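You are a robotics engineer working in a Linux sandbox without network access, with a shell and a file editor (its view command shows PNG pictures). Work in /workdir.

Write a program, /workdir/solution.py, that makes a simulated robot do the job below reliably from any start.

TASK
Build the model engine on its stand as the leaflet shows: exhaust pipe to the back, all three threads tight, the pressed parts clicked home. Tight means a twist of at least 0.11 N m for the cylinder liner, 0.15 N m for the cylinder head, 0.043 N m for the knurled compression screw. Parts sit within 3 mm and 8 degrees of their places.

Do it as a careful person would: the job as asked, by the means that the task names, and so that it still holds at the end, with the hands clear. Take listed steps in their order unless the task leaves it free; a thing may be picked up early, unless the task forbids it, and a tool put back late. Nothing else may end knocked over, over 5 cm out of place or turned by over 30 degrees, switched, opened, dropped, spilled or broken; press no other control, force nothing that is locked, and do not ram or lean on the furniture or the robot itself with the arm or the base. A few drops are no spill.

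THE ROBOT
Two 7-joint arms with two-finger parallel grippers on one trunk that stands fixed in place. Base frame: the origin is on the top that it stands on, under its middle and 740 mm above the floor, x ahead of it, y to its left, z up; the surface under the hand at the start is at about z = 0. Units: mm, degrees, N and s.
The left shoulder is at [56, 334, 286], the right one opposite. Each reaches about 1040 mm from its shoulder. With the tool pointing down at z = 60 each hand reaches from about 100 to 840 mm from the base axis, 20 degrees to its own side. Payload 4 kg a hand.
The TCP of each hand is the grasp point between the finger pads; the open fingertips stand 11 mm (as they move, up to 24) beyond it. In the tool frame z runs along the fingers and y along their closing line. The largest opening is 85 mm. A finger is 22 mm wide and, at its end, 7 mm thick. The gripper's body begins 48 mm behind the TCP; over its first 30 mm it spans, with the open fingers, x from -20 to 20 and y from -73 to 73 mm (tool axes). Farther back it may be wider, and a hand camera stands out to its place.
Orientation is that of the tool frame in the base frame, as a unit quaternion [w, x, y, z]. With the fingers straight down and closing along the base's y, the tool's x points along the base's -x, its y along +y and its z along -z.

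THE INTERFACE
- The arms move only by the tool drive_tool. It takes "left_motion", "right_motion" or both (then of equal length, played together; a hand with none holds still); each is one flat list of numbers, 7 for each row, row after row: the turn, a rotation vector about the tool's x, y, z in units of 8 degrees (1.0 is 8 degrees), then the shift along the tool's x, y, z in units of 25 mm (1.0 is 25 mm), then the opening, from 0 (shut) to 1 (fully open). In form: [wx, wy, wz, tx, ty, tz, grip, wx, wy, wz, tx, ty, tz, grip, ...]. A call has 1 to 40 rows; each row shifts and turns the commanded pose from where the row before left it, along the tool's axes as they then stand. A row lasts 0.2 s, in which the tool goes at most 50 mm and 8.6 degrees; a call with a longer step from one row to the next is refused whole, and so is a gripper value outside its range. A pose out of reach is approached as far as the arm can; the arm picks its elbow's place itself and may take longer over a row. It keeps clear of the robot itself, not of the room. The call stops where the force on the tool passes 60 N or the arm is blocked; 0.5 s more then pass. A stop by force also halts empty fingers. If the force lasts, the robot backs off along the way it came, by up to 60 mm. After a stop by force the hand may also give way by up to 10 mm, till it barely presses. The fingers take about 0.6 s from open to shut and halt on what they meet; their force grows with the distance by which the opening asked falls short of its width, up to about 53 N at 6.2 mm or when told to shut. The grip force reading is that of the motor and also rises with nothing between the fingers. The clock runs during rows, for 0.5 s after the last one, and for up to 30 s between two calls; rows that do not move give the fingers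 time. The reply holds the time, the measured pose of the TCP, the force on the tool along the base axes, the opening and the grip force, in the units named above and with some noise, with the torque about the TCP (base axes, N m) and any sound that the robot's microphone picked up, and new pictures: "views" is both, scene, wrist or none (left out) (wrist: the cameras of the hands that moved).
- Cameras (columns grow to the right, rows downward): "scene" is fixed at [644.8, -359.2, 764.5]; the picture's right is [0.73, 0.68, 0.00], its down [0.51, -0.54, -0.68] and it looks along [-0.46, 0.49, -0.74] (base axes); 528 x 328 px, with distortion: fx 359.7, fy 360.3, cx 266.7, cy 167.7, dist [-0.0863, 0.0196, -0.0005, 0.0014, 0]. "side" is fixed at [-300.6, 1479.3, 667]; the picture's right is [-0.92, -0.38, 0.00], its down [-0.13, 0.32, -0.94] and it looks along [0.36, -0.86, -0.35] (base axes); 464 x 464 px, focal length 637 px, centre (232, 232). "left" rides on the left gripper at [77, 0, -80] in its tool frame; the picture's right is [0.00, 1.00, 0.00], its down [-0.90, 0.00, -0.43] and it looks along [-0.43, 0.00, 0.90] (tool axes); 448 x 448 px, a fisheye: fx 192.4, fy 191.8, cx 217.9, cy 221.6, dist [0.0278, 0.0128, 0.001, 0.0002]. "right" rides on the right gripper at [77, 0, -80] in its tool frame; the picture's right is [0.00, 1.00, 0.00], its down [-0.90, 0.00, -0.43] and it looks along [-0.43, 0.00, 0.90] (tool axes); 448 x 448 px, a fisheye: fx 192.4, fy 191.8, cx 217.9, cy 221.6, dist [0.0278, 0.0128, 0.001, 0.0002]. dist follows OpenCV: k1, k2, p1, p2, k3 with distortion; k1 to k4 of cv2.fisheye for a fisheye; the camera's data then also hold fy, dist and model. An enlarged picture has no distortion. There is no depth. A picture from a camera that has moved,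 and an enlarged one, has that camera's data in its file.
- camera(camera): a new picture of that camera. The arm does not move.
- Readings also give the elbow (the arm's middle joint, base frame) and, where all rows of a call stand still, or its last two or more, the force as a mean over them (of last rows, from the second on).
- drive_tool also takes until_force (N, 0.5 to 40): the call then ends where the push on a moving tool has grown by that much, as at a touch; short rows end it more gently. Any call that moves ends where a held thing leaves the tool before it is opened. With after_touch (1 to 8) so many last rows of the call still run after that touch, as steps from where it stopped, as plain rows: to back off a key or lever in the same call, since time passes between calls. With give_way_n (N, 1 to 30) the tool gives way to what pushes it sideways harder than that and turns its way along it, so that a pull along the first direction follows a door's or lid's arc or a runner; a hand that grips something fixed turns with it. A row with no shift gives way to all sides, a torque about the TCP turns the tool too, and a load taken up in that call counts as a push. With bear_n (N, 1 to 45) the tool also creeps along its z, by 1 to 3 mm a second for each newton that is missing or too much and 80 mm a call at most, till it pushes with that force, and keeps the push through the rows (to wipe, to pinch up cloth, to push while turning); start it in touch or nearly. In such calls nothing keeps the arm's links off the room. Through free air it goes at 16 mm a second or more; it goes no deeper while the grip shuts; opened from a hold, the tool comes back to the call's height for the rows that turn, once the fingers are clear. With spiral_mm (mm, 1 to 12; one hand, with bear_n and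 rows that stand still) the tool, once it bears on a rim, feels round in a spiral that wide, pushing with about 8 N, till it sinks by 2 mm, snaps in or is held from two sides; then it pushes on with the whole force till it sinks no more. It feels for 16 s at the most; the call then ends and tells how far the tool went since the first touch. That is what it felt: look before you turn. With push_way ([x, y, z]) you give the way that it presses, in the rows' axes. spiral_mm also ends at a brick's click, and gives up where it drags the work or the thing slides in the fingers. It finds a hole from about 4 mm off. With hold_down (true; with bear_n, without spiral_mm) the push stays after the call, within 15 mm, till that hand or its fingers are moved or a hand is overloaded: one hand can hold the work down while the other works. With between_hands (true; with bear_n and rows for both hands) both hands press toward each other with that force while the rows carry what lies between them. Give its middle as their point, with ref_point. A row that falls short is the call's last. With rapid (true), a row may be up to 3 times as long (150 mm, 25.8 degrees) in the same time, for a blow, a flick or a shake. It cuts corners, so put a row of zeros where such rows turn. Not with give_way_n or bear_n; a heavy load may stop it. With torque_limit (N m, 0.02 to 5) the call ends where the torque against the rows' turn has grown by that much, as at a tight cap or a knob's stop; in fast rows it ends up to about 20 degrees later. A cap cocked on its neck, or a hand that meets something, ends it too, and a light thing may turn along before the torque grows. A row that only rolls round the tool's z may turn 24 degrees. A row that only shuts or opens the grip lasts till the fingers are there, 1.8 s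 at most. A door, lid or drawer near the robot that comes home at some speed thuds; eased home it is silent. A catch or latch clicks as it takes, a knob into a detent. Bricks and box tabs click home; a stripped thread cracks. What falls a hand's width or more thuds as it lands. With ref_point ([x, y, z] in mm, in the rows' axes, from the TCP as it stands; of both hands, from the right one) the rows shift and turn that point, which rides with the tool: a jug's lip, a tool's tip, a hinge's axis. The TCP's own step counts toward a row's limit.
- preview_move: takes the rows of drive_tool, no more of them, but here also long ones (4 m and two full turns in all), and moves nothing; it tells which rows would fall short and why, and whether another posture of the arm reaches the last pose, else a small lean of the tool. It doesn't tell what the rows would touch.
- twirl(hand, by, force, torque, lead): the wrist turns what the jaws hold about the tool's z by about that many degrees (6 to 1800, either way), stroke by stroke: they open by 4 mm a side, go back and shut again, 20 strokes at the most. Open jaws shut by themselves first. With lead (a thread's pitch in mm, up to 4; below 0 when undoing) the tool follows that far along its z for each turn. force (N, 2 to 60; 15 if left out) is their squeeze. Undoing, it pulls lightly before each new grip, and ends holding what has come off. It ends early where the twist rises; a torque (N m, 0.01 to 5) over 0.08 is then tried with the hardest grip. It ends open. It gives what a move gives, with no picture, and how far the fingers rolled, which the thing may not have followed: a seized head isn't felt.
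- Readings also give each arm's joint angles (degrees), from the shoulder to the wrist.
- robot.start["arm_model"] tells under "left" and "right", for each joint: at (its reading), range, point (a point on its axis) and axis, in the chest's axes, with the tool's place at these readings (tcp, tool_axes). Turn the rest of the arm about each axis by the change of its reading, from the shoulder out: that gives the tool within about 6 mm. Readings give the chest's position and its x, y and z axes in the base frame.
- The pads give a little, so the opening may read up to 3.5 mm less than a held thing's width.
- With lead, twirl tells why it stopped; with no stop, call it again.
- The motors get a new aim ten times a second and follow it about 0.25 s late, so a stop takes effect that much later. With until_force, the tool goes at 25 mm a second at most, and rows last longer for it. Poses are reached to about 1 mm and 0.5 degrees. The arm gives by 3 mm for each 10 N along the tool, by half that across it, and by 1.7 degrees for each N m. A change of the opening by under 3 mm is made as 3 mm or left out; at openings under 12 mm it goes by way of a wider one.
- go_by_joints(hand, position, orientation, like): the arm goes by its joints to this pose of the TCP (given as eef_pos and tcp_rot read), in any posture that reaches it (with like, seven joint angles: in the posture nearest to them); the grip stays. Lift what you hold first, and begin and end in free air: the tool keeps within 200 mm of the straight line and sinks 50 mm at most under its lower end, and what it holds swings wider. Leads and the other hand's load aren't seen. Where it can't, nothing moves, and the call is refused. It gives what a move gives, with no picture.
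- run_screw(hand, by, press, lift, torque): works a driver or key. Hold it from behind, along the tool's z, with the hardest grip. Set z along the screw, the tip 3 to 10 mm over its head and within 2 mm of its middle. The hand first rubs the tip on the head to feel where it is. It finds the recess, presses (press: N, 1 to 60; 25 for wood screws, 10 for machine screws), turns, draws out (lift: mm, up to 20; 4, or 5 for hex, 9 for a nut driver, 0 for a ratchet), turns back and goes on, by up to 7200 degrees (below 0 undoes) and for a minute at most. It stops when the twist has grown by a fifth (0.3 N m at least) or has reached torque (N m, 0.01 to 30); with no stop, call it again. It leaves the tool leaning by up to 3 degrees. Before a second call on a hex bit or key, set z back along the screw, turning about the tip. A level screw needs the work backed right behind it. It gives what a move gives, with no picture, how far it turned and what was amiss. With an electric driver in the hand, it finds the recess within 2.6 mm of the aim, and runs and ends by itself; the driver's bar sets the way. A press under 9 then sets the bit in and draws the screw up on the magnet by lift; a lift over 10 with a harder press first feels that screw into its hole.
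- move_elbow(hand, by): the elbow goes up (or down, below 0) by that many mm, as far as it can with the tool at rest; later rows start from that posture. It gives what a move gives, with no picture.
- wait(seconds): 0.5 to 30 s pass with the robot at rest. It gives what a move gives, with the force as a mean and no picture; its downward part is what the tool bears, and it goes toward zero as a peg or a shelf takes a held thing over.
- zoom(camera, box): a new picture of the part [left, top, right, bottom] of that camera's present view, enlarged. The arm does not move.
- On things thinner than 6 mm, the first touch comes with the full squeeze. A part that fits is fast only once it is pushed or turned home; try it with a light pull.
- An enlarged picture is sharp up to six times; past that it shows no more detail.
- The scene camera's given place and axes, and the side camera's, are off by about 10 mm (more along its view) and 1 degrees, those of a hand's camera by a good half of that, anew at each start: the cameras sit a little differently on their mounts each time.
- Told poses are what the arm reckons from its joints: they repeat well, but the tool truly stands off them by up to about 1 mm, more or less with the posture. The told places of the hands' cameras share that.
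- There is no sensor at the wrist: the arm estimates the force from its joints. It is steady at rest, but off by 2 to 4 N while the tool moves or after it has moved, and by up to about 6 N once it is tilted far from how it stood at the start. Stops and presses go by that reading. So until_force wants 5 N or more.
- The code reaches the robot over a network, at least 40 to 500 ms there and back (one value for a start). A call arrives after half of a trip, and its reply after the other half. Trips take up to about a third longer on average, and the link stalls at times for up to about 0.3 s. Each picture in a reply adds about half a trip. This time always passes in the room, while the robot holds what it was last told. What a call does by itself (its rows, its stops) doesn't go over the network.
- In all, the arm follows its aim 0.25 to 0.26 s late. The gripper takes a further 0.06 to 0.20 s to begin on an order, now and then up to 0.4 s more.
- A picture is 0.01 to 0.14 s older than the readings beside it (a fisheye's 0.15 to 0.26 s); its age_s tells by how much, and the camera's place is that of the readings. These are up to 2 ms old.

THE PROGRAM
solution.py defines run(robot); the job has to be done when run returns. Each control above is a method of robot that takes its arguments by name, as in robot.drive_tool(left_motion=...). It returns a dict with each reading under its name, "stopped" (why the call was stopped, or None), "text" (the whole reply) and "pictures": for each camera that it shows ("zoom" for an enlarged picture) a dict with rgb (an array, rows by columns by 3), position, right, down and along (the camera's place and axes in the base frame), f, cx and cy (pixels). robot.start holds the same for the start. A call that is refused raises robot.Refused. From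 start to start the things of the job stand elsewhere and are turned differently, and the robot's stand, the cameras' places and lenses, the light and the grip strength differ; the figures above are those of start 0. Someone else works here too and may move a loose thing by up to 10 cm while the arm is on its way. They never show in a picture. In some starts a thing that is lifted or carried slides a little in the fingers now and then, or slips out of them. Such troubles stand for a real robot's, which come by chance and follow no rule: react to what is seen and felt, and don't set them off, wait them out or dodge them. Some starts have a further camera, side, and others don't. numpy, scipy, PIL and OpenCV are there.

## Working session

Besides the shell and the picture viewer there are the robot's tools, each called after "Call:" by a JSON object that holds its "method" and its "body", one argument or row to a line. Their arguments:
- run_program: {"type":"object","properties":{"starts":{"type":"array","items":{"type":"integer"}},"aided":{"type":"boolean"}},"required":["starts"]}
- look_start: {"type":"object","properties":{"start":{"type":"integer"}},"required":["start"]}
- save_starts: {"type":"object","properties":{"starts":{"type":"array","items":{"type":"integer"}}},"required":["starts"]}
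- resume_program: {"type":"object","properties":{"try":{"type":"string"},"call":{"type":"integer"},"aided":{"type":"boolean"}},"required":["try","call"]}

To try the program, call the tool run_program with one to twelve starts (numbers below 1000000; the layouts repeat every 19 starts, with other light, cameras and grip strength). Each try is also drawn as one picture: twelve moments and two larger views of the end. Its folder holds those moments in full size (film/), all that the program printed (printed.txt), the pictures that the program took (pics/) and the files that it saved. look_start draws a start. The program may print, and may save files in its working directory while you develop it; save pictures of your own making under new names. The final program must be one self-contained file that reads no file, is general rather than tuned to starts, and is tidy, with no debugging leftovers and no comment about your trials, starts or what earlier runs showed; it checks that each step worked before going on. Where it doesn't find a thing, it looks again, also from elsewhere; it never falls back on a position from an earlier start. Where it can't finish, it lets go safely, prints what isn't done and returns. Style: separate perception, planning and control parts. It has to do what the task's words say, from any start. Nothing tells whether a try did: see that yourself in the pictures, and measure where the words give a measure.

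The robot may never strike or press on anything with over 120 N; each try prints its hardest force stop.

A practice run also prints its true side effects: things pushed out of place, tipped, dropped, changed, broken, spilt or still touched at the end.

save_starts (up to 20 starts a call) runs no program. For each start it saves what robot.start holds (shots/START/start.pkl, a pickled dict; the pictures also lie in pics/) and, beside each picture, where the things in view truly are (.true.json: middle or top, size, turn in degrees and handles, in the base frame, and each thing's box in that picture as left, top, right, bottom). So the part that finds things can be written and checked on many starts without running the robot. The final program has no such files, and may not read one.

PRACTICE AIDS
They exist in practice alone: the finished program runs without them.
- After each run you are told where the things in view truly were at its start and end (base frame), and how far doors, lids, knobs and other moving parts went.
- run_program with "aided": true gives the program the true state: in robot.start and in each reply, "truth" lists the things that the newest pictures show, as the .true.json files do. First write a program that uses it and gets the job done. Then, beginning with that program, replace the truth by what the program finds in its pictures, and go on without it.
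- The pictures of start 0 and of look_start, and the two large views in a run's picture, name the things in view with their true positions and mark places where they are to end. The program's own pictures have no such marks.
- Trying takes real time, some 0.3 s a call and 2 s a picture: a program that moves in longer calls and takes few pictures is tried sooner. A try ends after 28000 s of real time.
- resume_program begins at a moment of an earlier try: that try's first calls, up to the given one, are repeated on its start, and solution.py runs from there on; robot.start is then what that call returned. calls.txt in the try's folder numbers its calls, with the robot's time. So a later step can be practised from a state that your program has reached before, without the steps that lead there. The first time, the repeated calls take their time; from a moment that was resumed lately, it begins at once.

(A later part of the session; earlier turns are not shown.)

```bash
cd /workdir/dev; cat shape.py
```

```text
class Shape:
    """A turned part. The profile's corners are (radius, height over the foot, how plainly the rim shows),
    from the inside over the foot and up the outside; a rod may stand out along the part's x."""

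    CELL = 0.2

    def __init__(self, profile, rod=None):
        self.profile, self.rod = np.array(profile, float), rod
        self.radius, self.length = self.profile[:, :2].max(axis=0)
        self.reach = max(np.hypot(self.radius, self.length / 2), rod[1] if rod else 0)
        corners = np.vstack([self.profile[:, :2], self.profile[::-1, :2] * [-1, 1]]) + [self.radius + 1, 1]
        grid = np.zeros((int((self.length + 2) / self.CELL), int((2 * self.radius + 2) / self.CELL)), np.uint8)
        for half in np.split(corners, 2):
            cv2.fillPoly(grid, [np.round(half / self.CELL * 16).astype(np.int32)], 1, shift=4)
        self.grid = cv2.erode(grid, np.ones((3, 3), np.uint8)).astype(bool)
        self.drums = [(max(a[0], b[0]), a[1], b[1]) for a, b in zip(self.profile, self.profile[1:]) if b[1] > a[1]]
        rims = [(circle(r, h, spacing=self.reach / 14), plain) for r, h, plain in self.profile if plain > 0]
        self.rims = *joined([rim for rim, _ in rims]), np.concatenate([[plain] * len(rim[0]) for rim, plain in rims])

    def contains(self, points):
        row = ((points[..., 2] + 1) / self.CELL + 0.5).astype(int)
        column = ((np.hypot(points[..., 0], points[..., 1]) + self.radius + 1) / self.CELL + 0.5).astype(int)
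        return self.grid[np.clip(row, 0, len(self.grid) - 1), np.minimum(column, self.grid.shape[1] - 1)]

    def outlines(self, eye):
        """The lines along which the sides turn away from an eye in the part's frame."""
        across, bearing = np.hypot(eye[0], eye[1]) + 1e-6, np.arctan2(eye[1], eye[0])
        lines = []
        for (r0, h0, _), (r1, h1, _) in zip(self.profile[:-1], self.profile[1:]):
            if h1 - h0 > 2:
                cosine = (r0 + (r1 - r0) / (h1 - h0) * (eye[2] - h0)) / across
                for side in ((-1, 1) if abs(cosine) < 1 else ()):
                    angle = bearing + side * np.arccos(cosine)
                    out = np.array([np.cos(angle), np.sin(angle), 0])
                    lines.append(segment(r0 * out + h0 * Z, r1 * out + h1 * Z, self.reach / 14))
        return lines

    def rod_outlines(self, eye):
        start, end, radius, height = self.rod
        out = radius * unit(np.cross(X, eye - height * Z))
        lines = [segment(start * X + height * Z + side * out, end * X + height * Z + side * out, self.reach / 25)
                 for side in (-1, 1)]
        for x in (start, end):
            points, tangents = circle(radius, x, spacing=self.reach / 14)
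            lines.append((points[:, [2, 0, 1]] + height * Z, tangents[:, [2, 0, 1]]))
        return lines

    def edges(self, eye, with_rod=True):
        """Points, tangents and weights of the edges that the part itself does not hide."""
        lines = self.outlines(eye) + (self.rod_outlines(eye) if self.rod and with_rod else [])
        points, tangents = joined([self.rims] + lines)
        weights = np.append(self.rims[2], np.ones(len(points) - len(self.rims[2])))
        steps = 0.6 * (3.4 * self.reach) ** np.linspace(0, 1, 22)
        shown = ~self.contains(points[:, None] + unit(eye - points)[:, None] * steps[:, None]).any(axis=1)
        return points[shown], tangents[shown], weights[shown]


class Pose:
    """Where a part's middle is and how the part is turned; its z leads from the foot to the top."""

    def __init__(self, shape, centre, rot):
        self.shape, self.centre, self.rot = shape, np.array(centre, float), np.array(rot, float)
        self.score = self.fit = 0.0

    @property
    def axis(self):
        return self.rot[:, 2]

    @property
    def foot(self):
        return self.at(0)

    @property
    def tilt(self):
        return angle_between(self.axis, Z)

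    def at(self, height):
        return self.centre + self.axis * (height - self.shape.length / 2)

    def moved(self, step):
        return Pose(self.shape, self.centre + step[:3], from_rotvec(step[3:]) @ self.rot)

    def carried(self, p, R):
        """This pose, given in a frame at p and R, in the frame around that one."""
        return Pose(self.shape, p + R @ self.centre, R @ self.rot)

    def seen_from(self, p, R):
        return Pose(self.shape, (self.centre - p) @ R, R.T @ self.rot)

    def solids(self):
        solids = [Cylinder(self.at(low), self.at(high), radius) for radius, low, high in self.shape.drums]
        if self.shape.rod:
            start, end, radius, height = self.shape.rod
            solids.append(Cylinder(*(self.at(height) + x * self.rot[:, 0] for x in (start, end)), radius))
        return solids

    def bottom(self):
        """The height of the part's lowest point."""
        lean = np.sqrt(max(0.0, 1 - self.axis[2] ** 2))
        return min(self.at(height)[2] - radius * lean for radius, height, _ in self.shape.profile)

    def edges(self, view, with_rod=True):
        points, tangents, weights = self.shape.edges((view.place - self.foot) @ self.rot, with_rod)
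        return points @ self.rot.T + self.foot, tangents @ self.rot.T, weights


def sphere_directions(count):
    height = np.linspace(1, -1, count)
    angle = np.arange(count) * np.pi * (3 - np.sqrt(5))
    return np.column_stack([np.sqrt(1 - height ** 2) * np.cos(angle), np.sqrt(1 - height ** 2) * np.sin(angle), height])


def square_grid(reach, step):
    line = np.arange(-(reach // step), reach // step + 1) * step
    return np.stack(np.meshgrid(line, line), axis=-1).reshape(-1, 2)


EDGE_BY_CHANCE = 0.3


def slide(pose, views, reach, step, with_rod=False):
    """Slides the part's outline over each picture and moves the part to where the best places meet."""
    offsets = square_grid(reach, step)
    normal, pull, score = 0.02 * np.eye(3), 0.02 * pose.centre, 0.0
    for view in views:
        points, tangents, weights = pose.edges(view, with_rod)
        pixels, normals, seen = view.trace(points, tangents)
        scale = view.scale(pose.centre)
        scores = (view.support(pixels, normals, offsets * scale, step * scale * 0.6) - EDGE_BY_CHANCE) @ (weights * seen)
        ray = unit(view.rays(view.project(pose.centre) + offsets[scores.argmax()] * scale))
        across = np.eye(3) - np.outer(ray, ray)
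        normal, pull, score = normal + across, pull + across @ view.place, score + scores.max()
    found = Pose(pose.shape, np.linalg.solve(normal, pull), pose.rot)
    found.score = score
    return found


def rate(pose, views, with_rod=True):
    """Sets how much of the part's edges the pictures bear out, in sum (score) and on average (fit)."""
    borne = total = 0.0
    for view in views:
        points, tangents, weights = pose.edges(view, with_rod)
        pixels, normals, seen = view.trace(points, tangents)
        blur = max(1.0, 0.3 * view.scale(pose.centre))
        borne += view.support(pixels, normals, np.zeros((1, 2)), blur)[0] @ (weights * seen)
        total += weights @ seen
    pose.score, pose.fit = borne - EDGE_BY_CHANCE * total, borne / max(total, 1.0)
    return pose


def refine(pose, views, reaches=(1.5, 1.0, 0.7, 0.5, 0.35, 0.3), with_rod=True, prior=None):
    """Draws the part's edges onto those of the pictures. A prior is a pose and its 6 x 6 stiffness."""
    for reach in reaches:
        rows, errors, trust = [], [], []
        for view in views:
            points, tangents, weights = pose.edges(view, with_rod)
            pixels, normals, seen = view.trace(points, tangents)
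            scale = view.scale(pose.centre)
            found, strength = view.snap(pixels, normals, max(1.0, reach * scale))
            error = np.sum((found - pixels) * normals, axis=1) / scale
            push = view.lift(points, normals) / scale
            rows.append(np.hstack([push, np.cross(points - pose.centre, push)]))
            errors.append(error)
            trust.append(weights * seen * strength / (1 + (error / reach) ** 2))
        J, error, weight = np.vstack(rows), np.concatenate(errors), np.concatenate(trust)
        normal, pull = J.T @ (J * weight[:, None]) + np.diag([0.1] * 3 + [10.0] * 3), J.T @ (weight * error)
        if prior:
            expected, stiffness = prior
            normal = normal + stiffness
            pull = pull + stiffness @ np.append(expected.centre - pose.centre, np.cross(pose.axis, expected.axis))
        pose = pose.moved(np.linalg.solve(normal, pull))
    return rate(pose, views, with_rod)


def find_rod(pose, views):
    """Turns the part about its axis until its rod matches the pictures."""
    turned = [rate(Pose(pose.shape, pose.centre, pose.rot @ turn(Z, angle)), views) for angle in range(0, 360, 3)]
    return refine(max(turned, key=lambda p: p.score), views, (0.7, 0.5, 0.35, 0.3))


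def search(shape, near, views, reach=12.0):
    """The pose of a part that lies near a point, turned any way."""
    step = max(1.2, shape.reach / 12)
    rough = [slide(Pose(shape, near, frame_about(axis)), views, reach, step) for axis in sphere_directions(260)]
    picked = []
    for pose in sorted(rough, key=lambda p: -p.score):
        if len(picked) < 5 and all(angle_between(pose.axis, other.axis) > 22 for other in picked):
            picked.append(pose)
    picked += [rough[0], rough[-1]]
    picked += [Pose(shape, pose.centre, pose.rot @ turn(X, 180)) for pose in picked[:3]]
    fitted = [refine(slide(pose, views, 3 * step, step * 0.6), views, with_rod=False) for pose in picked]
    best = max(fitted, key=lambda p: p.score)
    best = max(best, refine(Pose(shape, best.centre, best.rot @ turn(X, 180)), views, with_rod=False), key=lambda p: p.score)
    best.rivals = fitted
    return find_rod(best, views) if shape.rod else best
```

```bash
cd /workdir/dev; cat parts.py scene.py
```

```text
# ----------------------------------------------------------------------------
# The kit: its parts and the stand
# ----------------------------------------------------------------------------

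class Part:
    """A part of the kit. The pads may hold it between the heights of the band; for fitting it,
    the fingertips come down to the hold. A part with no top and no foot is even."""

    def __init__(self, name, shape, width, band, hold, squeeze=7.0, even=False):
        self.name, self.shape, self.width, self.band = name, shape, width, band
        self.hold, self.squeeze, self.even = hold, squeeze, even


LINER = Part("cylinder liner", Shape([
    (10.3, 0, .7), (12.4, 0, 1), (12.4, 6, .3), (18.4, 6, .7), (18.4, 10.1, .7), (12.6, 10.1, .5), (12.6, 44.2, .7),
    (12.6, 51.8, 1), (11.1, 51.8, .5)]), 25.2, (16, 50), 30)
RING = Part("exhaust ring", Shape([
    (13.3, 1.1, .4), (14.1, 0, .7), (20.8, 0, 1), (20.8, 12, 1), (14.1, 12, .7), (13.3, 10.9, .4)],
    rod=(15, 46, 4.5, 6)), 41.6, (0, 12), 3, even=True)
JACKET = Part("finned jacket", Shape([
    (13.1, 1.1, .5), (14, 0, .7), (22, 0, 1), (22, 21.8, 1), (14, 21.8, .7), (13.1, 20.7, .5)]),
    44, (0, 22), 5, even=True)
PISTON = Part("contra piston", Shape([
    (0, 0, 0), (9.4, 0, .3), (10.5, .9, .7), (10.5, 14.1, .7), (9.6, 15.1, 1), (0, 15.1, 0)]),
    21, (1, 14), 9, even=True)
HEAD = Part("cylinder head", Shape([
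    (3.4, 10, 0), (12.9, 10, 0), (12.9, 1, .5), (14, 0, .7), (20.9, 0, 1), (21, 20.2, .2), (20.7, 22.8, 1),
    (4.3, 22.8, .8), (3.4, 21.8, .8)]), 42, (0, 23), 6)
SCREW = Part("compression screw", Shape([
    (0, 0, 0), (3, 0, .7), (3, 16, 0), (8.1, 16, .3), (8.1, 27.8, 1), (0, 27.8, 0)],
    rod=(-15, 15, 1.2, 23.8)), 16.2, (16, 28), 18)
VENTURI = Part("venturi", Shape([
    (0, 0, 0), (4.1, 0, .5), (4.85, .6, .7), (4.85, 8, .5), (7.9, 8.1, 1), (7.9, 25.7, .7), (7.5, 25.9, .6),
    (4.4, 23.5, .6), (4.4, 15, 0), (0, 15, 0)]), 15.8, (8, 26), 13)
FILTER = Part("air filter", Shape([
    (0, 7, 0), (8.4, 7, .7), (8.4, .6, .4), (8.9, 0, .4), (11.9, 0, 1), (12, 6.8, 1), (12, 18.2, .4), (10, 22.1, 1),
    (0, 22.1, 0)]), 24, (0, 18), 4, squeeze=3.0)
TANK = Part("fuel tank", Shape([
    (0, 0, 0), (20, 0, 1), (20, 42.8, .3), (17.1, 47.7, .7), (8, 48, .3), (8, 57, .4), (7.2, 57.8, .5), (0, 57.8, 0)]),
    40, (0, 43), 23, squeeze=3.0)
CAP = Part("tank cap", Shape([
    (0, 9, 0), (8.3, 9, .5), (8.3, .8, .5), (9.1, 0, .5), (11.2, 0, .4), (11.5, .7, .7), (11.5, 8.1, .6),
    (11.5, 13.1, .7), (10.6, 14.3, .7), (0, 14.3, 0)]), 23, (0, 13), 3, squeeze=3.0)
KIT = (LINER, RING, JACKET, PISTON, HEAD, SCREW, VENTURI, FILTER, TANK, CAP)


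class Stand:
    """The stand with the crankcase. Its origin is under the plate's middle, x leads to the back
    and y to the propeller shaft."""

    BORE, INTAKE, CRADLE = np.array([[0, 10.3, 68.4], [0, 58.3, 60.1], [0, -64.2, 26.2]])
    SIZE, PLATE = np.array([97.4, 196.8]), 12.6

    def __init__(self, origin, yaw):
        self.origin, self.yaw, self.rot = np.array(origin, float), yaw, turn(Z, yaw)

    def at(self, point):
        return self.origin + np.asarray(point, float) @ self.rot.T

    def edges(self):
        corners = np.array([[-1, -1], [1, -1], [1, 1], [-1, 1], [-1, -1]]) * self.SIZE / 2
        lines = [segment([*a, self.PLATE], [*b, self.PLATE], 3.5) for a, b in zip(corners, corners[1:])]
        for (x, y, z), radii in ((self.BORE, (17.3, 13.9)), (self.INTAKE, (8.4, 5.6)), (self.CRADLE, (24.0, 20.5)),
                                 (self.BORE + 18.5 * Z, (9.2,))):
            lines += [circle(radius, z, (x, y), 1.7) for radius in radii]
        for x, y, z in ((32.9, 25.1, 35.8), (32.2, 17.6, 39.6)):
            for side in (-1, 1):
                lines.append(segment([side * x, 10.4 - y, z], [side * x, 10.4 + y, z], 2))
                lines += [segment([side * x, 10.4 + end, z], [side * (x - 10), 10.4 + end, z], 1.4) for end in (-y, y)]
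        points, tangents = joined(lines)
        return self.at(points), tangents @ self.rot.T

    def solids(self):
        posts = [Cylinder(self.at(top * [1, 1, 0]), self.at(top), radius) for top, radius in
                 ((self.BORE, 19), (self.BORE + 20 * Z, 10), (self.INTAKE, 9), (self.CRADLE, 24.5))]
        return posts + [Box(self.at([0, 0, 6.5]), [100, 200, 13], self.rot), Box(self.at([0, 10, 21]), [68, 52, 42], self.rot),
                        Cylinder(self.at([0, -16, 38]), self.at([0, 33, 38]), 21),
                        Cylinder(self.at([0, 33, 38]), self.at([0, 110, 38]), 15),
                        Cylinder(self.at([0, 58, 49]), self.at([46, 58, 49]), 5)]


def calibrate(hand, views, stand):
    """Finds the stand and the true seat of the hand's camera together. Returns the stand and how well it fits."""
    def state(x):
        hand.mount = x[:3], from_rotvec(np.radians(x[3:6]))
        return Stand(stand.origin + x[6:9], stand.yaw + x[9])

    def errors(x):
        points = state(x).edges()[0]
        gaps = [np.sum((view.project(points) - found) * normals, axis=1) * weight
                for view, (found, normals, weight) in zip(views, matches)]
        return np.concatenate(gaps + [x * [.2, .2, .15, 2, 2, 2, .05, .05, .3, .3]])

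    x, offsets = np.zeros(10), square_grid(40, 2)
    for reach, sliding in ((2.5, True), (2.5, True), (2.5, False), (2, False), (1.5, False), (1.2, False)):
        points, tangents = state(x).edges()
        matches = []
        for view in views:
            pixels, normals, seen = view.trace(points, tangents)
            if sliding:
                pixels = pixels + offsets[np.argmax(view.support(pixels, normals, offsets, 2.0) @ seen)]
            found, strength = view.snap(pixels, normals, reach)
            matches.append((found, normals, np.sqrt(strength) * (seen > 0)))
        x = least_squares(errors, x, loss="soft_l1" if sliding else "cauchy", f_scale=0.5 * reach, max_nfev=12).x
    stand = state(x)
    return stand, min(stand_fit(stand, view) for view in views)


def stand_fit(stand, view):
    pixels, normals, seen = view.trace(*stand.edges())
    return float(view.support(pixels, normals, np.zeros((1, 2)), 1.5)[0] @ seen / max(seen.sum(), 1.0))


class Scene:
    """What is known of the table: fixed things, the stand and where the parts are."""

    def __init__(self, start):
        self.fixed = {"table": Box([300, 0, -50], [3000, 3000, 100]), "mast foot": Cylinder([0, 0, 0], [0, 0, 65], 55),
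                      "mast clamp": Box([-15, 0, 62], [180, 60, 125]), "mast": Cylinder([0, 0, 100], [-200, 0, 1000], 22)}
        for hand in ("left", "right"):
            base = Chain(start, hand).base * [1, 1, 0]
            self.fixed[hand] = Cylinder(base, base + 330 * Z, 55)
        self.stand = self.board = None
        self.poses, self.rough = {}, {}

    def solids(self, without=()):
        solids = [solid for name, solid in self.fixed.items() if name not in without]
        if self.stand:
            solids += self.stand.solids()
        for part in KIT:
            if part in without:
                continue
            if part in self.poses:
                solids += self.poses[part].solids()
            elif part in self.rough:
                reach = part.shape.reach
                solids.append(Cylinder(self.rough[part] - reach * Z, self.rough[part] + reach * Z, reach + 3))
        return solids

    def columns_near(self, base):
        return ("left" if base[1] > 0 else "right",)

    def place_of(self, part):
        return self.poses[part].centre if part in self.poses else self.rough.get(part)

    def free_spots(self, part, near):
        """Places on the board with room around them, the handiest first."""
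        board = self.board
        grid = square_grid(max(board.half), 15.0)
        grid = grid[(np.abs(grid) < board.half[:2] - 32).all(axis=1)]
        spots = board.centre + np.column_stack([grid, np.full(len(grid), board.half[2])]) @ board.rot.T
        room = distance_to(self.solids((part, "table", "board")), spots + 10 * Z)
        cost = np.linalg.norm(spots - near, axis=1) / 250 + 90 / room.clip(1, 85)
        for hand in ("left", "right"):
            cost += np.maximum(0, 290 - self.fixed[hand].distance(spots)) / 60
        chosen = []
        for i in np.argsort(cost):
            if room[i] > part.shape.reach + 8 and all(np.linalg.norm(spots[i] - spot) > 55 for spot in chosen):
                chosen.append(spots[i])
        return chosen
```

```bash
cd /workdir/dev; cat plan.py plan2.py grip.py
```

```text
class NoWay(Exception):
    """A step that could not be done."""


class Lost(NoWay):
    """The part is not where it was expected, or not in the hand."""


class Planner:
    """Finds postures and ways for one arm that keep clear of the scene and the other arm."""

    def __init__(self, chain, scene):
        self.chain, self.scene = chain, scene
        self.other = None

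    def postures(self, p, R):
        """For each tool pose the best posture, and its cost (inf where there is none)."""
        best, best_cost = np.zeros((len(p), 7)), np.full(len(p), np.inf)
        for swing in (0.0, 30.0, -30.0):
            todo = np.flatnonzero(best_cost > 0.6)
            if not len(todo):
                break
            q, found = self.chain.inverse(p[todo], R[todo], swing)
            room = np.minimum(q - self.chain.low, self.chain.high - q)
            cost = abs(swing) / 100 + np.sum(np.maximum(0, 1 - room / 20) ** 2, axis=1)
            cost += np.maximum(0, 1 - np.abs(q[:, 5]) / 30) ** 2 + np.maximum(0, 1 - q[:, 3] / 35) ** 2
            cost[~found | (room.min(axis=1) < 4)] = np.inf
            better = cost < best_cost[todo]
            best[todo[better]], best_cost[todo[better]] = q[better], cost[better]
        return best, best_cost

    def solids(self, without=()):
        return self.scene.solids(without) + (self.other.solids() if self.other else [])

    def hand_room(self, p, R, spheres, without=()):
        """The least distance of the hand's spheres from the scene, for each tool pose."""
        points = np.einsum("nij,mj->nmi", R, spheres[:, :3]) + p[:, None]
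        return (distance_to(self.solids(without), points) - spheres[:, 3]).min(axis=1)

    def arm_room(self, q):
        """The least distance of the links from the scene, and of the forearm from its own column."""
        tcp, rot, joints, _ = self.chain.forward(q)
        links = arm_spheres(joints)[:, 2:]
        room = distance_to(self.solids(self.scene.columns_near(self.chain.base)), links).min(axis=1) - ARM_RADIUS
        column = Cylinder(self.chain.base * [1, 1, 0], self.chain.points[1] + 50 * Z, 60)
        return np.minimum(room, column.distance(links[:, 9:]).min(axis=1) - ARM_RADIUS)

    def room(self, q, spheres, without=()):
        tcp, rot, _, _ = self.chain.forward(q)
        return np.minimum(self.hand_room(tcp, rot, spheres, without), self.arm_room(q))

    def is_free(self, a, b, spheres, without, margin):
        """Whether the straight way between two postures keeps its distance."""
        q = a + np.linspace(0, 1, 3 + int(np.abs(b - a).max() / 3))[:, None] * (b - a)
        room = self.room(q, spheres, without)
        tcp = self.chain.forward(q)[0]
        moved = np.radians(np.abs(b - a).max()) * 120 * np.linspace(0, 1, len(q))
        from_start = np.maximum(np.linalg.norm(tcp - tcp[0], axis=1), moved)
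        from_end = np.maximum(np.linalg.norm(tcp - tcp[-1], axis=1), moved[::-1])
        need = np.minimum(margin, np.minimum(room[0] - 3 + from_start / 10, room[-1] - 3 + from_end / 10))
        return bool((room >= need).all())

    def raised(self, q, height):
        tcp, rot, _, _ = self.chain.forward(q[None])
        tcp[0, 2] = max(tcp[0, 2], height)
        higher, found = self.chain.refine(tcp, rot, q[None], 12)
        inside = (higher > self.chain.low + 2).all() and (higher < self.chain.high - 2).all()
        return higher[0] if found[0] and inside else None

    def route(self, a, b, spheres, without=()):
        """Postures to pass through on the way from a to b."""
        options = [[b]]
        for height in (200, 280, 360):
            up, down = self.raised(a, height), self.raised(b, height)
            options += [[up, b], [down, b], [up, down, b]]
            for via in (a, (a + b) / 2, b):
                options.append([up, np.array([via[0], 10, 0, 85, 0, 80, via[6]]), down, b])
        for margin in (25, 12, 6):
            for stops in options:
                if all(q is not None for q in stops):
                    legs = [(u, v) for u, v in zip([a] + stops, stops) if np.abs(u - v).max() > 0.01]
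                    if all(self.is_free(u, v, spheres, without, margin) for u, v in legs):
                        return [q for u, v in legs for q in self.subdivide(u, v)]
        stops = self.explore(a, b, spheres, without)
        return [q for u, v in zip(stops, stops[1:]) for q in self.subdivide(u, v)]

    def explore(self, a, b, spheres, without):
        """Grows a tree of free ways from either end until the two can be joined."""
        random = np.random.default_rng(0)
        trees = [[[a]], [[b]]]
        for attempt in range(400):
            own, other = trees[attempt % 2], trees[1 - attempt % 2]
            aim = (a + b) / 2 + random.normal(0, 1, 7) * [30, 25, 25, 25, 60, 40, 60] - [0, 20, 0, 10, 0, 0, 0]
            way = min(own, key=lambda way: np.linalg.norm(way[-1] - aim))
            q = np.clip(way[-1] + (aim - way[-1]) * random.uniform(0.15, 0.8), self.chain.low + 5, self.chain.high - 5)
            if self.is_free(way[-1], q, spheres, without, 8):
                own.append(way + [q])
                rest = min(other, key=lambda way: np.linalg.norm(way[-1] - q))
                if self.is_free(q, rest[-1], spheres, without, 8):
                    return (own[-1] + rest[::-1])[::1 - 2 * (attempt % 2)]
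        raise NoWay("no free way for the arm")

    def subdivide(self, a, b):
        """Splits a leg until each piece keeps the tool near its straight line."""
        t = np.linspace(0, 1, 9)[:, None]
        tcp = self.chain.forward(a + t * (b - a))[0]
        stray = np.linalg.norm(tcp - (tcp[0] + t * (tcp[-1] - tcp[0])), axis=1).max()
        if stray < 70 and tcp[:, 2].min() > min(tcp[0, 2], tcp[-1, 2]) - 25:
            return [b]
        return self.subdivide(a, (a + b) / 2) + self.subdivide((a + b) / 2, b)


def choose_view(hand, target, radius, distance, toward):
    """A posture that puts the hand's camera near the given direction from a target, looking at it past the fingers."""
    planner, side = hand.planner, frame_about(toward)
    leans = [np.zeros(3)] + [side @ [np.cos(a), np.sin(a), 0] * 0.24 for a in np.radians([0, 90, 180, 270])]
    best_ray = turn(X, max(0.0, np.degrees(radius / distance) - 8)) @ Z
    poses, costs = [], []
    for lean in leans:
        for reach in (distance, distance + 55):
            place = target + unit(unit(toward) + lean) * reach
            for yaw in range(0, 360, 30):
                for pitch in (-20, -5, 10, 25):
                    R = tool_frame(yaw, pitch)
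                    ray = unit((target - place) @ R @ CAMERA_AXES)
                    if angle_between(ray, Z) < 46 - np.degrees(radius / distance) and ray[1] < best_ray[1] + 0.06:
                        poses.append((place - R @ CAMERA_AT, R))
                        costs.append(np.linalg.norm(lean) * 3 + (reach - distance) / 90 + angle_between(ray, best_ray) / 90)
    p, R = np.array([pose[0] for pose in poses]), np.array([pose[1] for pose in poses])
    q, cost = planner.postures(p, R)
    cost += np.array(costs) + np.abs(q - hand.q).max(axis=1) / 200
    order = [i for i in np.argsort(cost) if np.isfinite(cost[i])]
    for first in range(0, len(order), 12):
        batch = order[first:first + 12]
        free = planner.room(q[batch], hand.spheres()) > 15
        if free.any():
            return q[batch[int(np.argmax(free))]]
    return None


# ----------------------------------------------------------------------------
# Planning: grips and places to set a part down
# ----------------------------------------------------------------------------

HOVER = 60.0
PAD_HALF_WIDTH, PAD_LENGTH = 11.0, 34.0


class Grip:
    """A tool pose that takes a part. The lean is the angle between the tool and the part's axis."""

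    def __init__(self, part, pose, p, R, lean, cost):
        self.part, self.pose, self.p, self.R, self.lean, self.cost = part, pose, p, R, lean, cost
        self.held = pose.seen_from(p, R)
        self.hand = self.opening = self.posture = None


def tool_for(held, goal):
    """The tool pose that brings a part, held so, to the goal."""
    R = goal.rot @ held.rot.T
    return goal.centre - R @ held.centre, R


def load_spheres(held):
    """Spheres that cover a part in the hand."""
    angle = np.radians(np.arange(0, 360, 30))
    around = np.column_stack([np.cos(angle), np.sin(angle), 0 * angle]) @ held.rot.T
    points = [held.at(height) + (radius - 1) * around for radius, low, high in held.shape.drums if high - low > 2
              for height in np.linspace(low + 1, high - 1, 2 + int((high - low) / 14))]
    rows = [np.column_stack([np.vstack(points), np.ones(12 * len(points))])]
    if held.shape.rod:
        start, end, radius, height = held.shape.rod
        rows += [[*(held.at(height) + x * held.rot[:, 0]), radius] for x in np.linspace(start, end, 6)]
    return np.vstack(rows)


def azimuths(part, pose):
    """Frames about the part's axis, one for each closing line that is worth a try."""
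    if part.shape.rod:
        return [pose.rot @ turn(Z, angle) for angle in (0, 180, 15, -15, 165, -165)]
    base = turn(Z, heading(pose.axis)) @ turn(Y, pose.tilt)
    frames = [base @ turn(Z, angle) for angle in range(0, 360, 15)]
    return [frame for frame in frames if abs(frame[2, 1]) < 0.45]


def straight_grips(part, pose):
    """Grips along the part's axis, from its top."""
    grips = []
    for extra in (0, 3, 6):
        if part.hold + extra <= part.band[1] - 4 and pose.tilt < 58:
            p = pose.at(part.hold + extra + fingertip(part.width))
            grips += [Grip(part, pose, p, frame @ DOWN, 0.0, extra / 6 + abs(frame[2, 1]))
                      for frame in azimuths(part, pose)]
    return grips


def pad_places(part, lean):
    """Places of the part's middle between the pads, as tool x and z, and how surely each holds it."""
    x, z = square_grid(30, 1.0).T
    z = z + fingertip(part.width) - 10
    along = np.array([np.sin(np.radians(lean)), -np.cos(np.radians(lean))])
    heights = np.arange(part.band[0] + 0.25, part.band[1], 0.5) - part.shape.length / 2
    lengths = []
    for off in (-1.8, 1.8):
        u = x[:, None] + heights * along[0] - off * along[1]
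        v = fingertip(part.width) - (z[:, None] + heights * along[1] + off * along[0])
        lengths.append(0.5 * np.sum((np.abs(u) < PAD_HALF_WIDTH) & (v > 0) & (v < PAD_LENGTH), axis=1))
    sureness = np.minimum(np.minimum(*lengths), 16.0) - 0.03 * np.hypot(x, z - fingertip(part.width) + 6)
    lowest = (fingertip(part.width) - z) * along[1] - x * along[0] - PAD_HALF_WIDTH * abs(along[0]) + part.shape.length / 2
    for radius, _, high in part.shape.drums:
        if radius > part.width / 2 + 1:
            sureness[lowest - PAD_LENGTH * max(0, along[1]) < high + 3] = 0
    return np.column_stack([x, 0 * x, z])[sureness > 3], sureness[sureness > 3]


def tip_heights(part, places, R, middle_height):
    """How high the fingertips' lowest corner is when the part's middle is at that height."""
    corners = np.array([[x, y * (part.width / 2 + 10), fingertip(part.width)] for x in (-11, 11) for y in (-1, 1)])
    return middle_height + (corners @ R[2]).min() - places @ R[2]


def turning_grips(part, pose, lying):
    """Grips with which the part can be set down standing, or else lying, on a flat top."""
    grips = []
    rest_height = part.shape.radius if lying else part.shape.length / 2
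    for lean in range(-150, 151, 5):
        pitch = rest_pitch(lean, lying)
        frames = [frame @ turn(Y, lean) @ DOWN for frame in azimuths(part, pose)]
        frames = [R for R in frames if R[2, 2] < -0.48 and R[2, 0] > -0.75]
        if not frames or not -48 <= pitch <= 61:
            continue
        places, sureness = pad_places(part, lean)
        spare = tip_heights(part, places, tool_frame(0, pitch), rest_height)
        for R in frames:
            room = np.minimum(spare, tip_heights(part, places, R, pose.centre[2] - pose.bottom()))
            for least in (2.0, 4.0, 8.0):
                if (room >= least).any():
                    best = np.argmax(np.where(room >= least, sureness, -1))
                    cost = 6 / sureness[best] + 1 / least + 2 * abs(R[2, 1]) + (pitch / 90) ** 2 + (1 + R[2, 2]) * 0.8
                    grips.append(Grip(part, pose, pose.centre - R @ places[best], R, lean, cost))
    return grips


def rest_pitch(lean, lying):
    return lean - np.copysign(90, lean) if lying else lean


def reachable(hand, p, R, spheres, without, least, rises=(0.0, 12.0, 30.0, HOVER)):
    """For tool poses that are come to from above: the postures over them, and their costs (inf if barred)."""
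    planner = hand.planner
    room = np.min([planner.hand_room(p + rise * Z, R, spheres, without) for rise in rises], axis=0)
    cost, above = np.full(len(p), np.inf), np.zeros((len(p), 7))
    free = np.flatnonzero(room >= least)
    if len(free):
        q, strain = planner.postures(p[free], R[free])
        above[free], found = hand.chain.refine(p[free] + rises[-1] * Z, R[free], q)
        inside = ((above[free] > hand.chain.low + 4) & (above[free] < hand.chain.high - 4)).all(axis=1)
        clear = np.minimum(planner.arm_room(q), planner.arm_room(above[free])) > 12
        wide = np.min([planner.hand_room(p[free] + rise * Z, R[free], spheres[spheres[:, 2] < -20], without)
                       for rise in (rises[0], rises[-1])], axis=0)
        cost[free] = np.where(found & inside & clear & (wide > 4), strain + 0.8 / room[free].clip(0.5) + 5 / wide.clip(1), np.inf)
    return above, cost


def feasible(grips, hand, limit=160):
    """Those of the grips that the hand can take, the best first."""
    found = []
    grips = sorted(grips, key=lambda grip: grip.cost)
    for first in range(0, len(grips), limit):
        batch = grips[first:first + limit]
        part, own = batch[0].part, batch[0].pose.solids()
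        p, R = np.array([grip.p for grip in batch]), np.array([grip.R for grip in batch])
        shut = hand_spheres(part.width + 2)
        barred = (distance_to(own, np.einsum("nij,mj->nmi", R, shut[:, :3]) + p[:, None]) - shut[:, 3]).min(axis=1) < 0
        for play, penalty in ((14, 0.0), (7, 0.4)):
            todo = np.flatnonzero(~barred)
            if not len(todo):
                break
            spheres = np.vstack([hand_spheres(part.width), hand_spheres(part.width + play)])
            above, cost = reachable(hand, p[todo], R[todo], spheres, (part,), 1.2)
            for i, posture, extra in zip(todo, above, cost):
                if np.isfinite(extra):
                    grip = copy.copy(batch[i])
                    grip.hand, grip.opening, grip.posture = hand, part.width + play, posture
                    grip.cost += extra + penalty
                    found.append(grip)
                    barred[i] = True
        if len(found) >= 12:
            break
    return sorted(found, key=lambda grip: grip.cost)


def goal_costs(hand, part, held, goals, without):
    """For poses that a held part might be brought to: the postures over them and their costs."""
    tools = [tool_for(held, goal) for goal in goals]
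    p, R = np.array([tool[0] for tool in tools]), np.array([tool[1] for tool in tools])
    spheres = np.vstack([hand_spheres(part.width), hand_spheres(part.width + 9)])
    above, cost = reachable(hand, p, R, spheres, without, 0.8)
    return above, cost + (above[:, 6] / 200) ** 2


def best_goal(hand, part, held, goals, without, extra=0.0):
    above, cost = goal_costs(hand, part, held, goals, without)
    best = int(np.argmin(cost + extra))
    return goals[best], above[best], (cost + extra)[best]


def onward_costs(hands, part, goals):
    """How well a part that was laid down in each of these poses could then be stood up."""
    grips = sorted(turning_grips(part, goals[0], False), key=lambda grip: grip.cost)
    samples = [next((grip for grip in grips if grip.lean * side > 0), None) for side in (-1, 1)]
    return np.min([goal_costs(hand, part, grip.held, goals, (part,))[1] for hand in hands for grip in samples if grip], axis=0)


def rest_poses(held, spot, lying):
    """The poses, one for each heading of the hand, in which a held part rests on a spot."""
    lean = np.degrees(np.arctan2(held.axis[0], -held.axis[2]))
    height = held.shape.radius if lying else held.shape.length / 2
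    poses = []
    for yaw in range(0, 360, 20):
        rot = tool_frame(yaw, rest_pitch(lean, lying)) @ held.rot
        poses.append(Pose(held.shape, spot + height * Z, rot))
    return poses
```

```bash
cd /workdir/dev; cat hand.py work.py
```

```text
class Hand:
    """Moves one arm and keeps its latest readings."""

    def __init__(self, robot, name, scene):
        self.robot, self.name = robot, name
        self.chain = Chain(robot.start, name)
        self.planner = Planner(self.chain, scene)
        self.lens = robot.start["pictures"][name]
        self.mount = np.zeros(3), np.eye(3)
        self.stand = None
        self.load = np.zeros((0, 4))
        self.sounds = []
        self.read(robot.start)
        self.opening = min(self.width, FULL_OPENING)

    def read(self, reply):
        self.p = np.array(reply[self.name + "_eef_pos"], float)
        self.R = from_quat(reply[self.name + "_tcp_rot"])
        self.q = np.array(reply[self.name + "_joint angles"], float)
        self.force = np.array(reply[self.name + "_force"], float)
        self.torque = np.array(reply[self.name + "_wrist_torque"], float)
        self.width = float(reply[self.name + "_width"])
        self.grasp_force = float(reply[self.name + "_grasp_force"])
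        self.text, self.stopped = reply["text"], reply["stopped"]
        if self.stopped and "held thing left" in self.stopped and len(self.load):
            self.load = np.zeros((0, 4))
            raise Lost("the part slipped out of the fingers")

    def spheres(self):
        return np.vstack([hand_spheres(self.width), self.load])

    def holds(self, part):
        return part.width - 4.5 < self.width < part.width + 2.5 and self.width > self.opening + 0.8

    def fingers(self):
        """The fingers as they block the camera's sight."""
        tip = fingertip(self.width)
        return [Box(self.p + self.R @ [0, side * (self.width / 2 + 7), tip - 25], [22, 13, 50], self.R) for side in (-1, 1)]

    def solids(self):
        joints = self.chain.forward(self.q[None])[2][0]
        links = [Cylinder(joints[a] - 40 * unit(joints[b] - joints[a]), joints[b] + 40 * unit(joints[b] - joints[a]),
                          ARM_RADIUS) for a, b in ((1, 3), (3, 5), (5, 6))]
        return links + [Box(self.p + self.R @ [15, 0, -70], [180, 150, 200], self.R)]

    def rows(self, p, R, step, swing=8.0):
        spin = to_rotvec(self.R.T @ R)
        count = int(max(1, np.ceil(np.linalg.norm(p - self.p) / step), np.ceil(np.degrees(np.linalg.norm(spin)) / swing)))
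        rows = []
        for i in range(count):
            shift = (self.R @ from_rotvec(spin * i / count)).T @ (p - self.p) / count
            rows.append(self.row(shift, np.degrees(spin) / count))
        return rows

    def row(self, shift=(0, 0, 0), spin=(0, 0, 0)):
        return [*(np.array(spin) / 8), *(np.array(shift) / 25), self.opening / FULL_OPENING]

    def drive(self, rows, **options):
        for first in range(0, len(rows), 40):
            motion = [float(v) for row in rows[first:first + 40] for v in row]
            self.read(self.robot.drive_tool(**{self.name + "_motion": motion}, **options))
            if self.stopped:
                break

    def line(self, p, R=None, step=25.0, **options):
        self.drive(self.rows(np.asarray(p, float), self.R if R is None else R, step), **options)

    def settle(self, p, R=None, within=0.6):
        """Corrects what the arm falls short of a pose."""
        R = self.R if R is None else R
        for _ in range(4):
            spin = np.degrees(to_rotvec(self.R.T @ R))
            if np.linalg.norm(self.p - p) < within and np.linalg.norm(spin) < 0.6:
                break
            self.drive([self.row(0.7 * self.R.T @ (p - self.p), 0.7 * spin)])

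    def set_opening(self, width):
        self.opening = float(np.clip(width, 0, FULL_OPENING))
        self.drive([self.row()])

    def travel(self, goal, without=()):
        """Goes to a posture by a free way."""
        for q in self.planner.route(self.q, goal, self.spheres(), without):
            p, R, _, _ = self.chain.forward(q[None])
            try:
                self.read(self.robot.go_by_joints(hand=self.name, position=p[0].tolist(), orientation=to_quat(R[0]),
                                                  like=q.tolist()))
            except self.robot.Refused:
                self.trace(q)
            if self.stopped:
                raise NoWay(self.stopped)

    def trace(self, goal):
        """Leads the tool along the way that the joints would take it."""
        count = 1 + int(np.abs(goal - self.q).sum() / 3)
        p, R, _, _ = self.chain.forward(self.q + np.linspace(0, 1, count + 1)[:, None] * (goal - self.q))
        self.drive([self.row(R[i].T @ (p[i + 1] - p[i]), np.degrees(to_rotvec(R[i].T @ R[i + 1])))
                    for i in range(count)])

    @property
    def parked(self):
        return np.abs(self.q - PARKED)[:6].max() < 12

    def park(self):
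        if not self.parked:
            self.travel(np.append(PARKED[:6], self.q[6]))

    def camera(self, p=None, R=None):
        """The place and axes of the hand's camera."""
        p, R = (self.p, self.R) if p is None else (p, R)
        axes = R @ CAMERA_AXES
        return p + R @ CAMERA_AT + axes @ self.mount[0], axes @ self.mount[1]

    def zoom(self, target, radius):
        """An enlarged picture of the ball of this radius about a point."""
        place, axes = self.camera()
        frame = frame_about(target - place)
        ring = np.radians(np.arange(0, 360, 30))
        rays = (target - place + radius * (np.outer(np.cos(ring), frame[:, 0]) + np.outer(np.sin(ring), frame[:, 1]))) @ axes
        pixels = fisheye_pixels(self.lens, rays)
        middle = (pixels.min(axis=0) + pixels.max(axis=0)) / 2
        half = max(12.0, np.ptp(pixels, axis=0).max() / 2)
        size = np.array(self.lens["rgb"].shape[1::-1])
        box = np.concatenate([np.clip(middle - half, 0, size - 16), np.clip(middle + half, 16, size)])
        picture = self.robot.zoom(camera=self.name, box=[int(round(v)) for v in box])["pictures"]["zoom"]
        return View(picture, self)


PARKED = np.array([0.0, -28.0, 0.0, 62.0, 0.0, 95.0, 0.0])


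def fisheye_pixels(lens, rays):
    across = np.maximum(np.hypot(rays[:, 0], rays[:, 1]), 1e-9)
    theta = np.arctan2(across, rays[:, 2])
    bent = theta * (1 + sum(k * theta ** (2 * i + 2) for i, k in enumerate(lens["dist"][:4])))
    return rays[:, :2] * (bent / across)[:, None] * [lens["f"], lens.get("fy", lens["f"])] + [lens["cx"], lens["cy"]]


def slanted(bearing, tilt):
    return turn(Z, bearing) @ turn(Y, tilt) @ Z


def stiffness(shift, spin):
    """A prior's weights from the deviations to be expected, in mm and degrees."""
    return np.diag(1 / np.append(np.broadcast_to(shift, 3), np.radians(np.broadcast_to(spin, 3))) ** 2)


class Cell:
    """Both hands and what they know; the basic acts of looking, taking and putting."""

    def __init__(self, robot):
        self.scene = Scene(robot.start)
        self.hands = [Hand(robot, name, self.scene) for name in ("left", "right")]
        for hand, other in zip(self.hands, self.hands[::-1]):
            hand.planner.other = other

    def use(self, hand):
        hand.planner.other.park()
        return hand

    def calibrate(self, hand):
        stand, side = self.scene.stand, np.sign(hand.chain.base[1])
        views = []
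        for yaw, pitch, place in ((180, 10, (-60, -20, 250)), (90 * side, 10, (0, 0, 190)), (20 * side, 25, (75, -20, 260)),
                                  (20 * side, 25, (-75, -20, 260)), (30 * side, -20, (0, 0, 230)),
                                  (-70 * side, 5, (0, -40, 200))):
            R = np.array([tool_frame(yaw + extra, pitch) for extra in (0, 25, -25, 50, -50)])
            p = stand.at([0, 0, 45]) - R @ (CAMERA_AT + CAMERA_AXES @ place)
            q, cost = hand.planner.postures(p, R)
            good = np.isfinite(cost) & (hand.planner.room(q, hand.spheres()) > 20)
            if good.any():
                hand.travel(q[np.argmax(good)])
                views.append(hand.zoom(stand.at([0, 0, 35]), 115))
        hand.stand, fit = calibrate(hand, views, stand)
        log("calibrated", hand.name, len(views), hand.stand.origin, hand.stand.yaw, fit)
        return fit

    def views_of(self, hand, point, radius, count=3, distance=190.0, tilt=28.0, without=()):
        """Pictures of a place from several sides."""
        views = []
        first = heading(hand.camera()[0] - point)
        for bearing in (0, 120, 240, 60, 180, 300):
            if len(views) < count:
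                posture = choose_view(hand, point, distance, slanted(first + bearing, tilt))
                if posture is not None:
                    try:
                        hand.travel(posture)
                    except NoWay:
                        continue
                    views.append(hand.zoom(point, radius))
                    views[-1].blockers = hand.fingers() + self.scene.solids(without)
        return views

    def nearest_hand(self, point):
        def awkwardness(hand):
            reach = np.linalg.norm((point - hand.chain.base)[:2])
            return max(reach - 330, 4 * (330 - reach)) - 80 * (not hand.parked)
        return min(self.hands, key=awkwardness)

    def measure(self, hand, part, near):
        """The pose of a part that lies near a point, or None if it is not there."""
        views = self.views_of(self.use(hand), near, part.shape.reach + 16, without=(part,))
        if len(views) < 2:
            return None
        pose = search(part.shape, near, views)
        if part.even and pose.axis[2] < 0:
            pose = rate(Pose(part.shape, pose.centre, pose.rot @ turn(X, 180)), views)
        log("measured", part.name, hand.name, len(views), pose.centre, "tilt %.1f fit %.2f" % (pose.tilt, pose.fit), true_of(part))
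        if pose.fit < 0.38:
            return None
        if pose.tilt < 3:
            pose = Pose(part.shape, pose.centre, turn(Z, heading(pose.rot[:, 0])))
        pose.hand = hand
        self.scene.poses[part] = pose
        return pose

    def take(self, grip):
        """Takes a part and lifts it. Returns its pose in the hand."""
        hand, part = self.use(grip.hand), grip.part
        if hand.width < grip.opening + 10:
            hand.set_opening(min(FULL_OPENING, grip.opening + 25))
        hand.travel(grip.posture)
        view = hand.zoom(grip.pose.centre, part.shape.reach + 12)
        view.blockers = hand.fingers() + self.scene.solids((part,))
        seen = refine(grip.pose, [view], prior=(grip.pose, stiffness((2, 2, 0.1), 0.1)))
        log("hover", part.name, seen.centre - grip.pose.centre, "fit %.2f" % seen.fit)
        if seen.fit < 0.33 or np.linalg.norm(seen.centre - grip.pose.centre) > 3:
            raise Lost("the %s is no longer where it was seen" % part.name)
        p = grip.p + seen.centre - grip.pose.centre
        hand.opening = grip.opening
        hand.line(p + 22 * Z, grip.R)
        hand.settle(p + 22 * Z, grip.R, 1.2)
        hand.line(p, grip.R, step=5, until_force=9)
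        if np.linalg.norm(hand.p - p) > 2.5:
            hand.line(p + HOVER * Z)
            raise Lost("the fingers met something on the way to the %s" % part.name)
        hand.settle(p, grip.R, 0.9)
        expected = seen.seen_from(hand.p, hand.R)
        hand.set_opening(part.width - part.squeeze)
        log("gripped", part.name, hand.width, hand.grasp_force, hand.force)
        if not hand.holds(part):
            hand.set_opening(grip.opening)
            hand.line(p + HOVER * Z)
            raise Lost("the fingers did not close on the %s" % part.name)
        expected.centre[1] = 0
        hand.load = load_spheres(expected)
        del self.scene.poses[part]
        self.scene.rough.pop(part, None)
        hand.line(p + HOVER * Z, grip.R, step=10)
        return self.check_held(hand, part, expected)

    def check_held(self, hand, part, held):
        """Looks at the part in the hand and returns how it sits there now."""
        if not hand.holds(part):
            raise Lost("the %s slipped out of the fingers" % part.name)
        expected = held.carried(hand.p, hand.R)
        view = hand.zoom(expected.centre, part.shape.reach + 8)
        view.blockers = hand.fingers()
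        seen = in_hand(expected, view)
        found = seen.seen_from(hand.p, hand.R)
        log("in hand", part.name, found.centre - held.centre, np.degrees(np.cross(held.axis, found.axis)), "fit %.2f" % seen.fit)
        hand.load = load_spheres(found)
        return found

    def let_go(self, hand, part, held):
        self.scene.poses[part] = held.carried(hand.p, hand.R)
        hand.load = np.zeros((0, 4))
        hand.set_opening(part.width + 9)
        hand.line(hand.p + 20 * Z, step=10)
        hand.line(hand.p + (HOVER - 20) * Z)

    def set_down(self, hand, part, held, goal, posture):
        hand.travel(posture)
        held = self.check_held(hand, part, held)
        lying = goal.tilt > 45
        spot = goal.centre * [1, 1, 0] + goal.bottom() * Z
        goal = min(rest_poses(held, spot, lying), key=lambda pose: np.linalg.norm(to_rotvec(tool_for(held, pose)[1].T @ hand.R)))
        p, R = tool_for(held, goal)
        hand.line(p + 5 * Z, R, step=12)
        hand.line(p - 2 * Z, R, step=1.0, until_force=5)
        log("set down", hand.p - p, hand.force, hand.stopped)
        self.let_go(hand, part, held)

    def plan_fit(self, part, pose, goals, without):
        """A grip with which the part can go straight to its place, or None."""
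        options = []
        grips = straight_grips(part, pose)
        for hand in self.hands:
            for grip in feasible(grips, hand)[:6]:
                goal, posture, cost = best_goal(hand, part, grip.held, goals(hand), without)
                if np.isfinite(cost):
                    options.append((grip.cost + cost + 0.6 * (hand is not pose.hand), grip))
        return min(options, key=lambda option: option[0])[1] if options else None

    def fetch(self, part, goals, without):
        """Gets a part into a hand, so that it can be fitted."""
        hand = self.nearest_hand(self.scene.place_of(part))
        for _ in range(8):
            try:
                pose = self.measure(hand, part, self.scene.place_of(part))
                if pose is None:
                    raise Lost("not there")
                grip = self.plan_fit(part, pose, goals, without)
                if grip is None:
                    grip, goal, posture = self.plan_turn(part, pose)
                    log("turn", grip.hand.name, grip.lean, grip.held.centre, grip.cost, goal.centre, goal.tilt)
                    if grip.hand is hand:
                        self.set_down(hand, part, self.take(grip), goal, posture)
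                elif grip.hand is hand:
                    return hand, self.take(grip)
                hand = grip.hand
            except Lost as e:
                log("LOST", e)
                hand.load = np.zeros((0, 4)); hand.set_opening(60); hand.robot.camera(camera=hand.name)
                self.scene.poses.pop(part, None)
                self.scene.rough[part] = np.array([t for n, t in TRUE.items() if part.name in n][0]["centre"])

    def plan_turn(self, part, pose):
        """A grip and a place to set the part down, so that it can be taken better afterwards."""
        for lying in (False, True):
            grips = turning_grips(part, pose, lying) + ([] if lying else straight_grips(part, pose))
            options = []
            for hand in self.hands:
                tried = set()
                for grip in feasible(grips, hand):
                    if grip.lean in tried or len(tried) >= 4:
                        continue
                    tried.add(grip.lean)
                    for rank, spot in enumerate(self.scene.free_spots(part, pose.centre)[:5]):
                        goals = rest_poses(grip.held, spot, lying)
                        onward = onward_costs(self.hands, part, goals) if lying else 0.0
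                        goal, posture, cost = best_goal(hand, part, grip.held, goals, (part,), onward)
                        if np.isfinite(cost):
                            options.append((grip.cost + cost + 0.3 * rank + 0.5 * (hand is not pose.hand), grip, goal, posture))
                            break
            if options:
                return min(options, key=lambda option: option[0])[1:]
        raise NoWay("no way to take hold of the %s" % part.name)


def in_hand(expected, view):
    """The pose of a held part, which may have slid or turned between the pads."""
    frame = np.kron(np.eye(2), view.R)
    prior = frame @ stiffness((1.5, 0.5, 1.5), (1.0, 6.0, 1.0)) @ frame.T
    best = refine(expected, [view], prior=(expected, prior))
    return best
```

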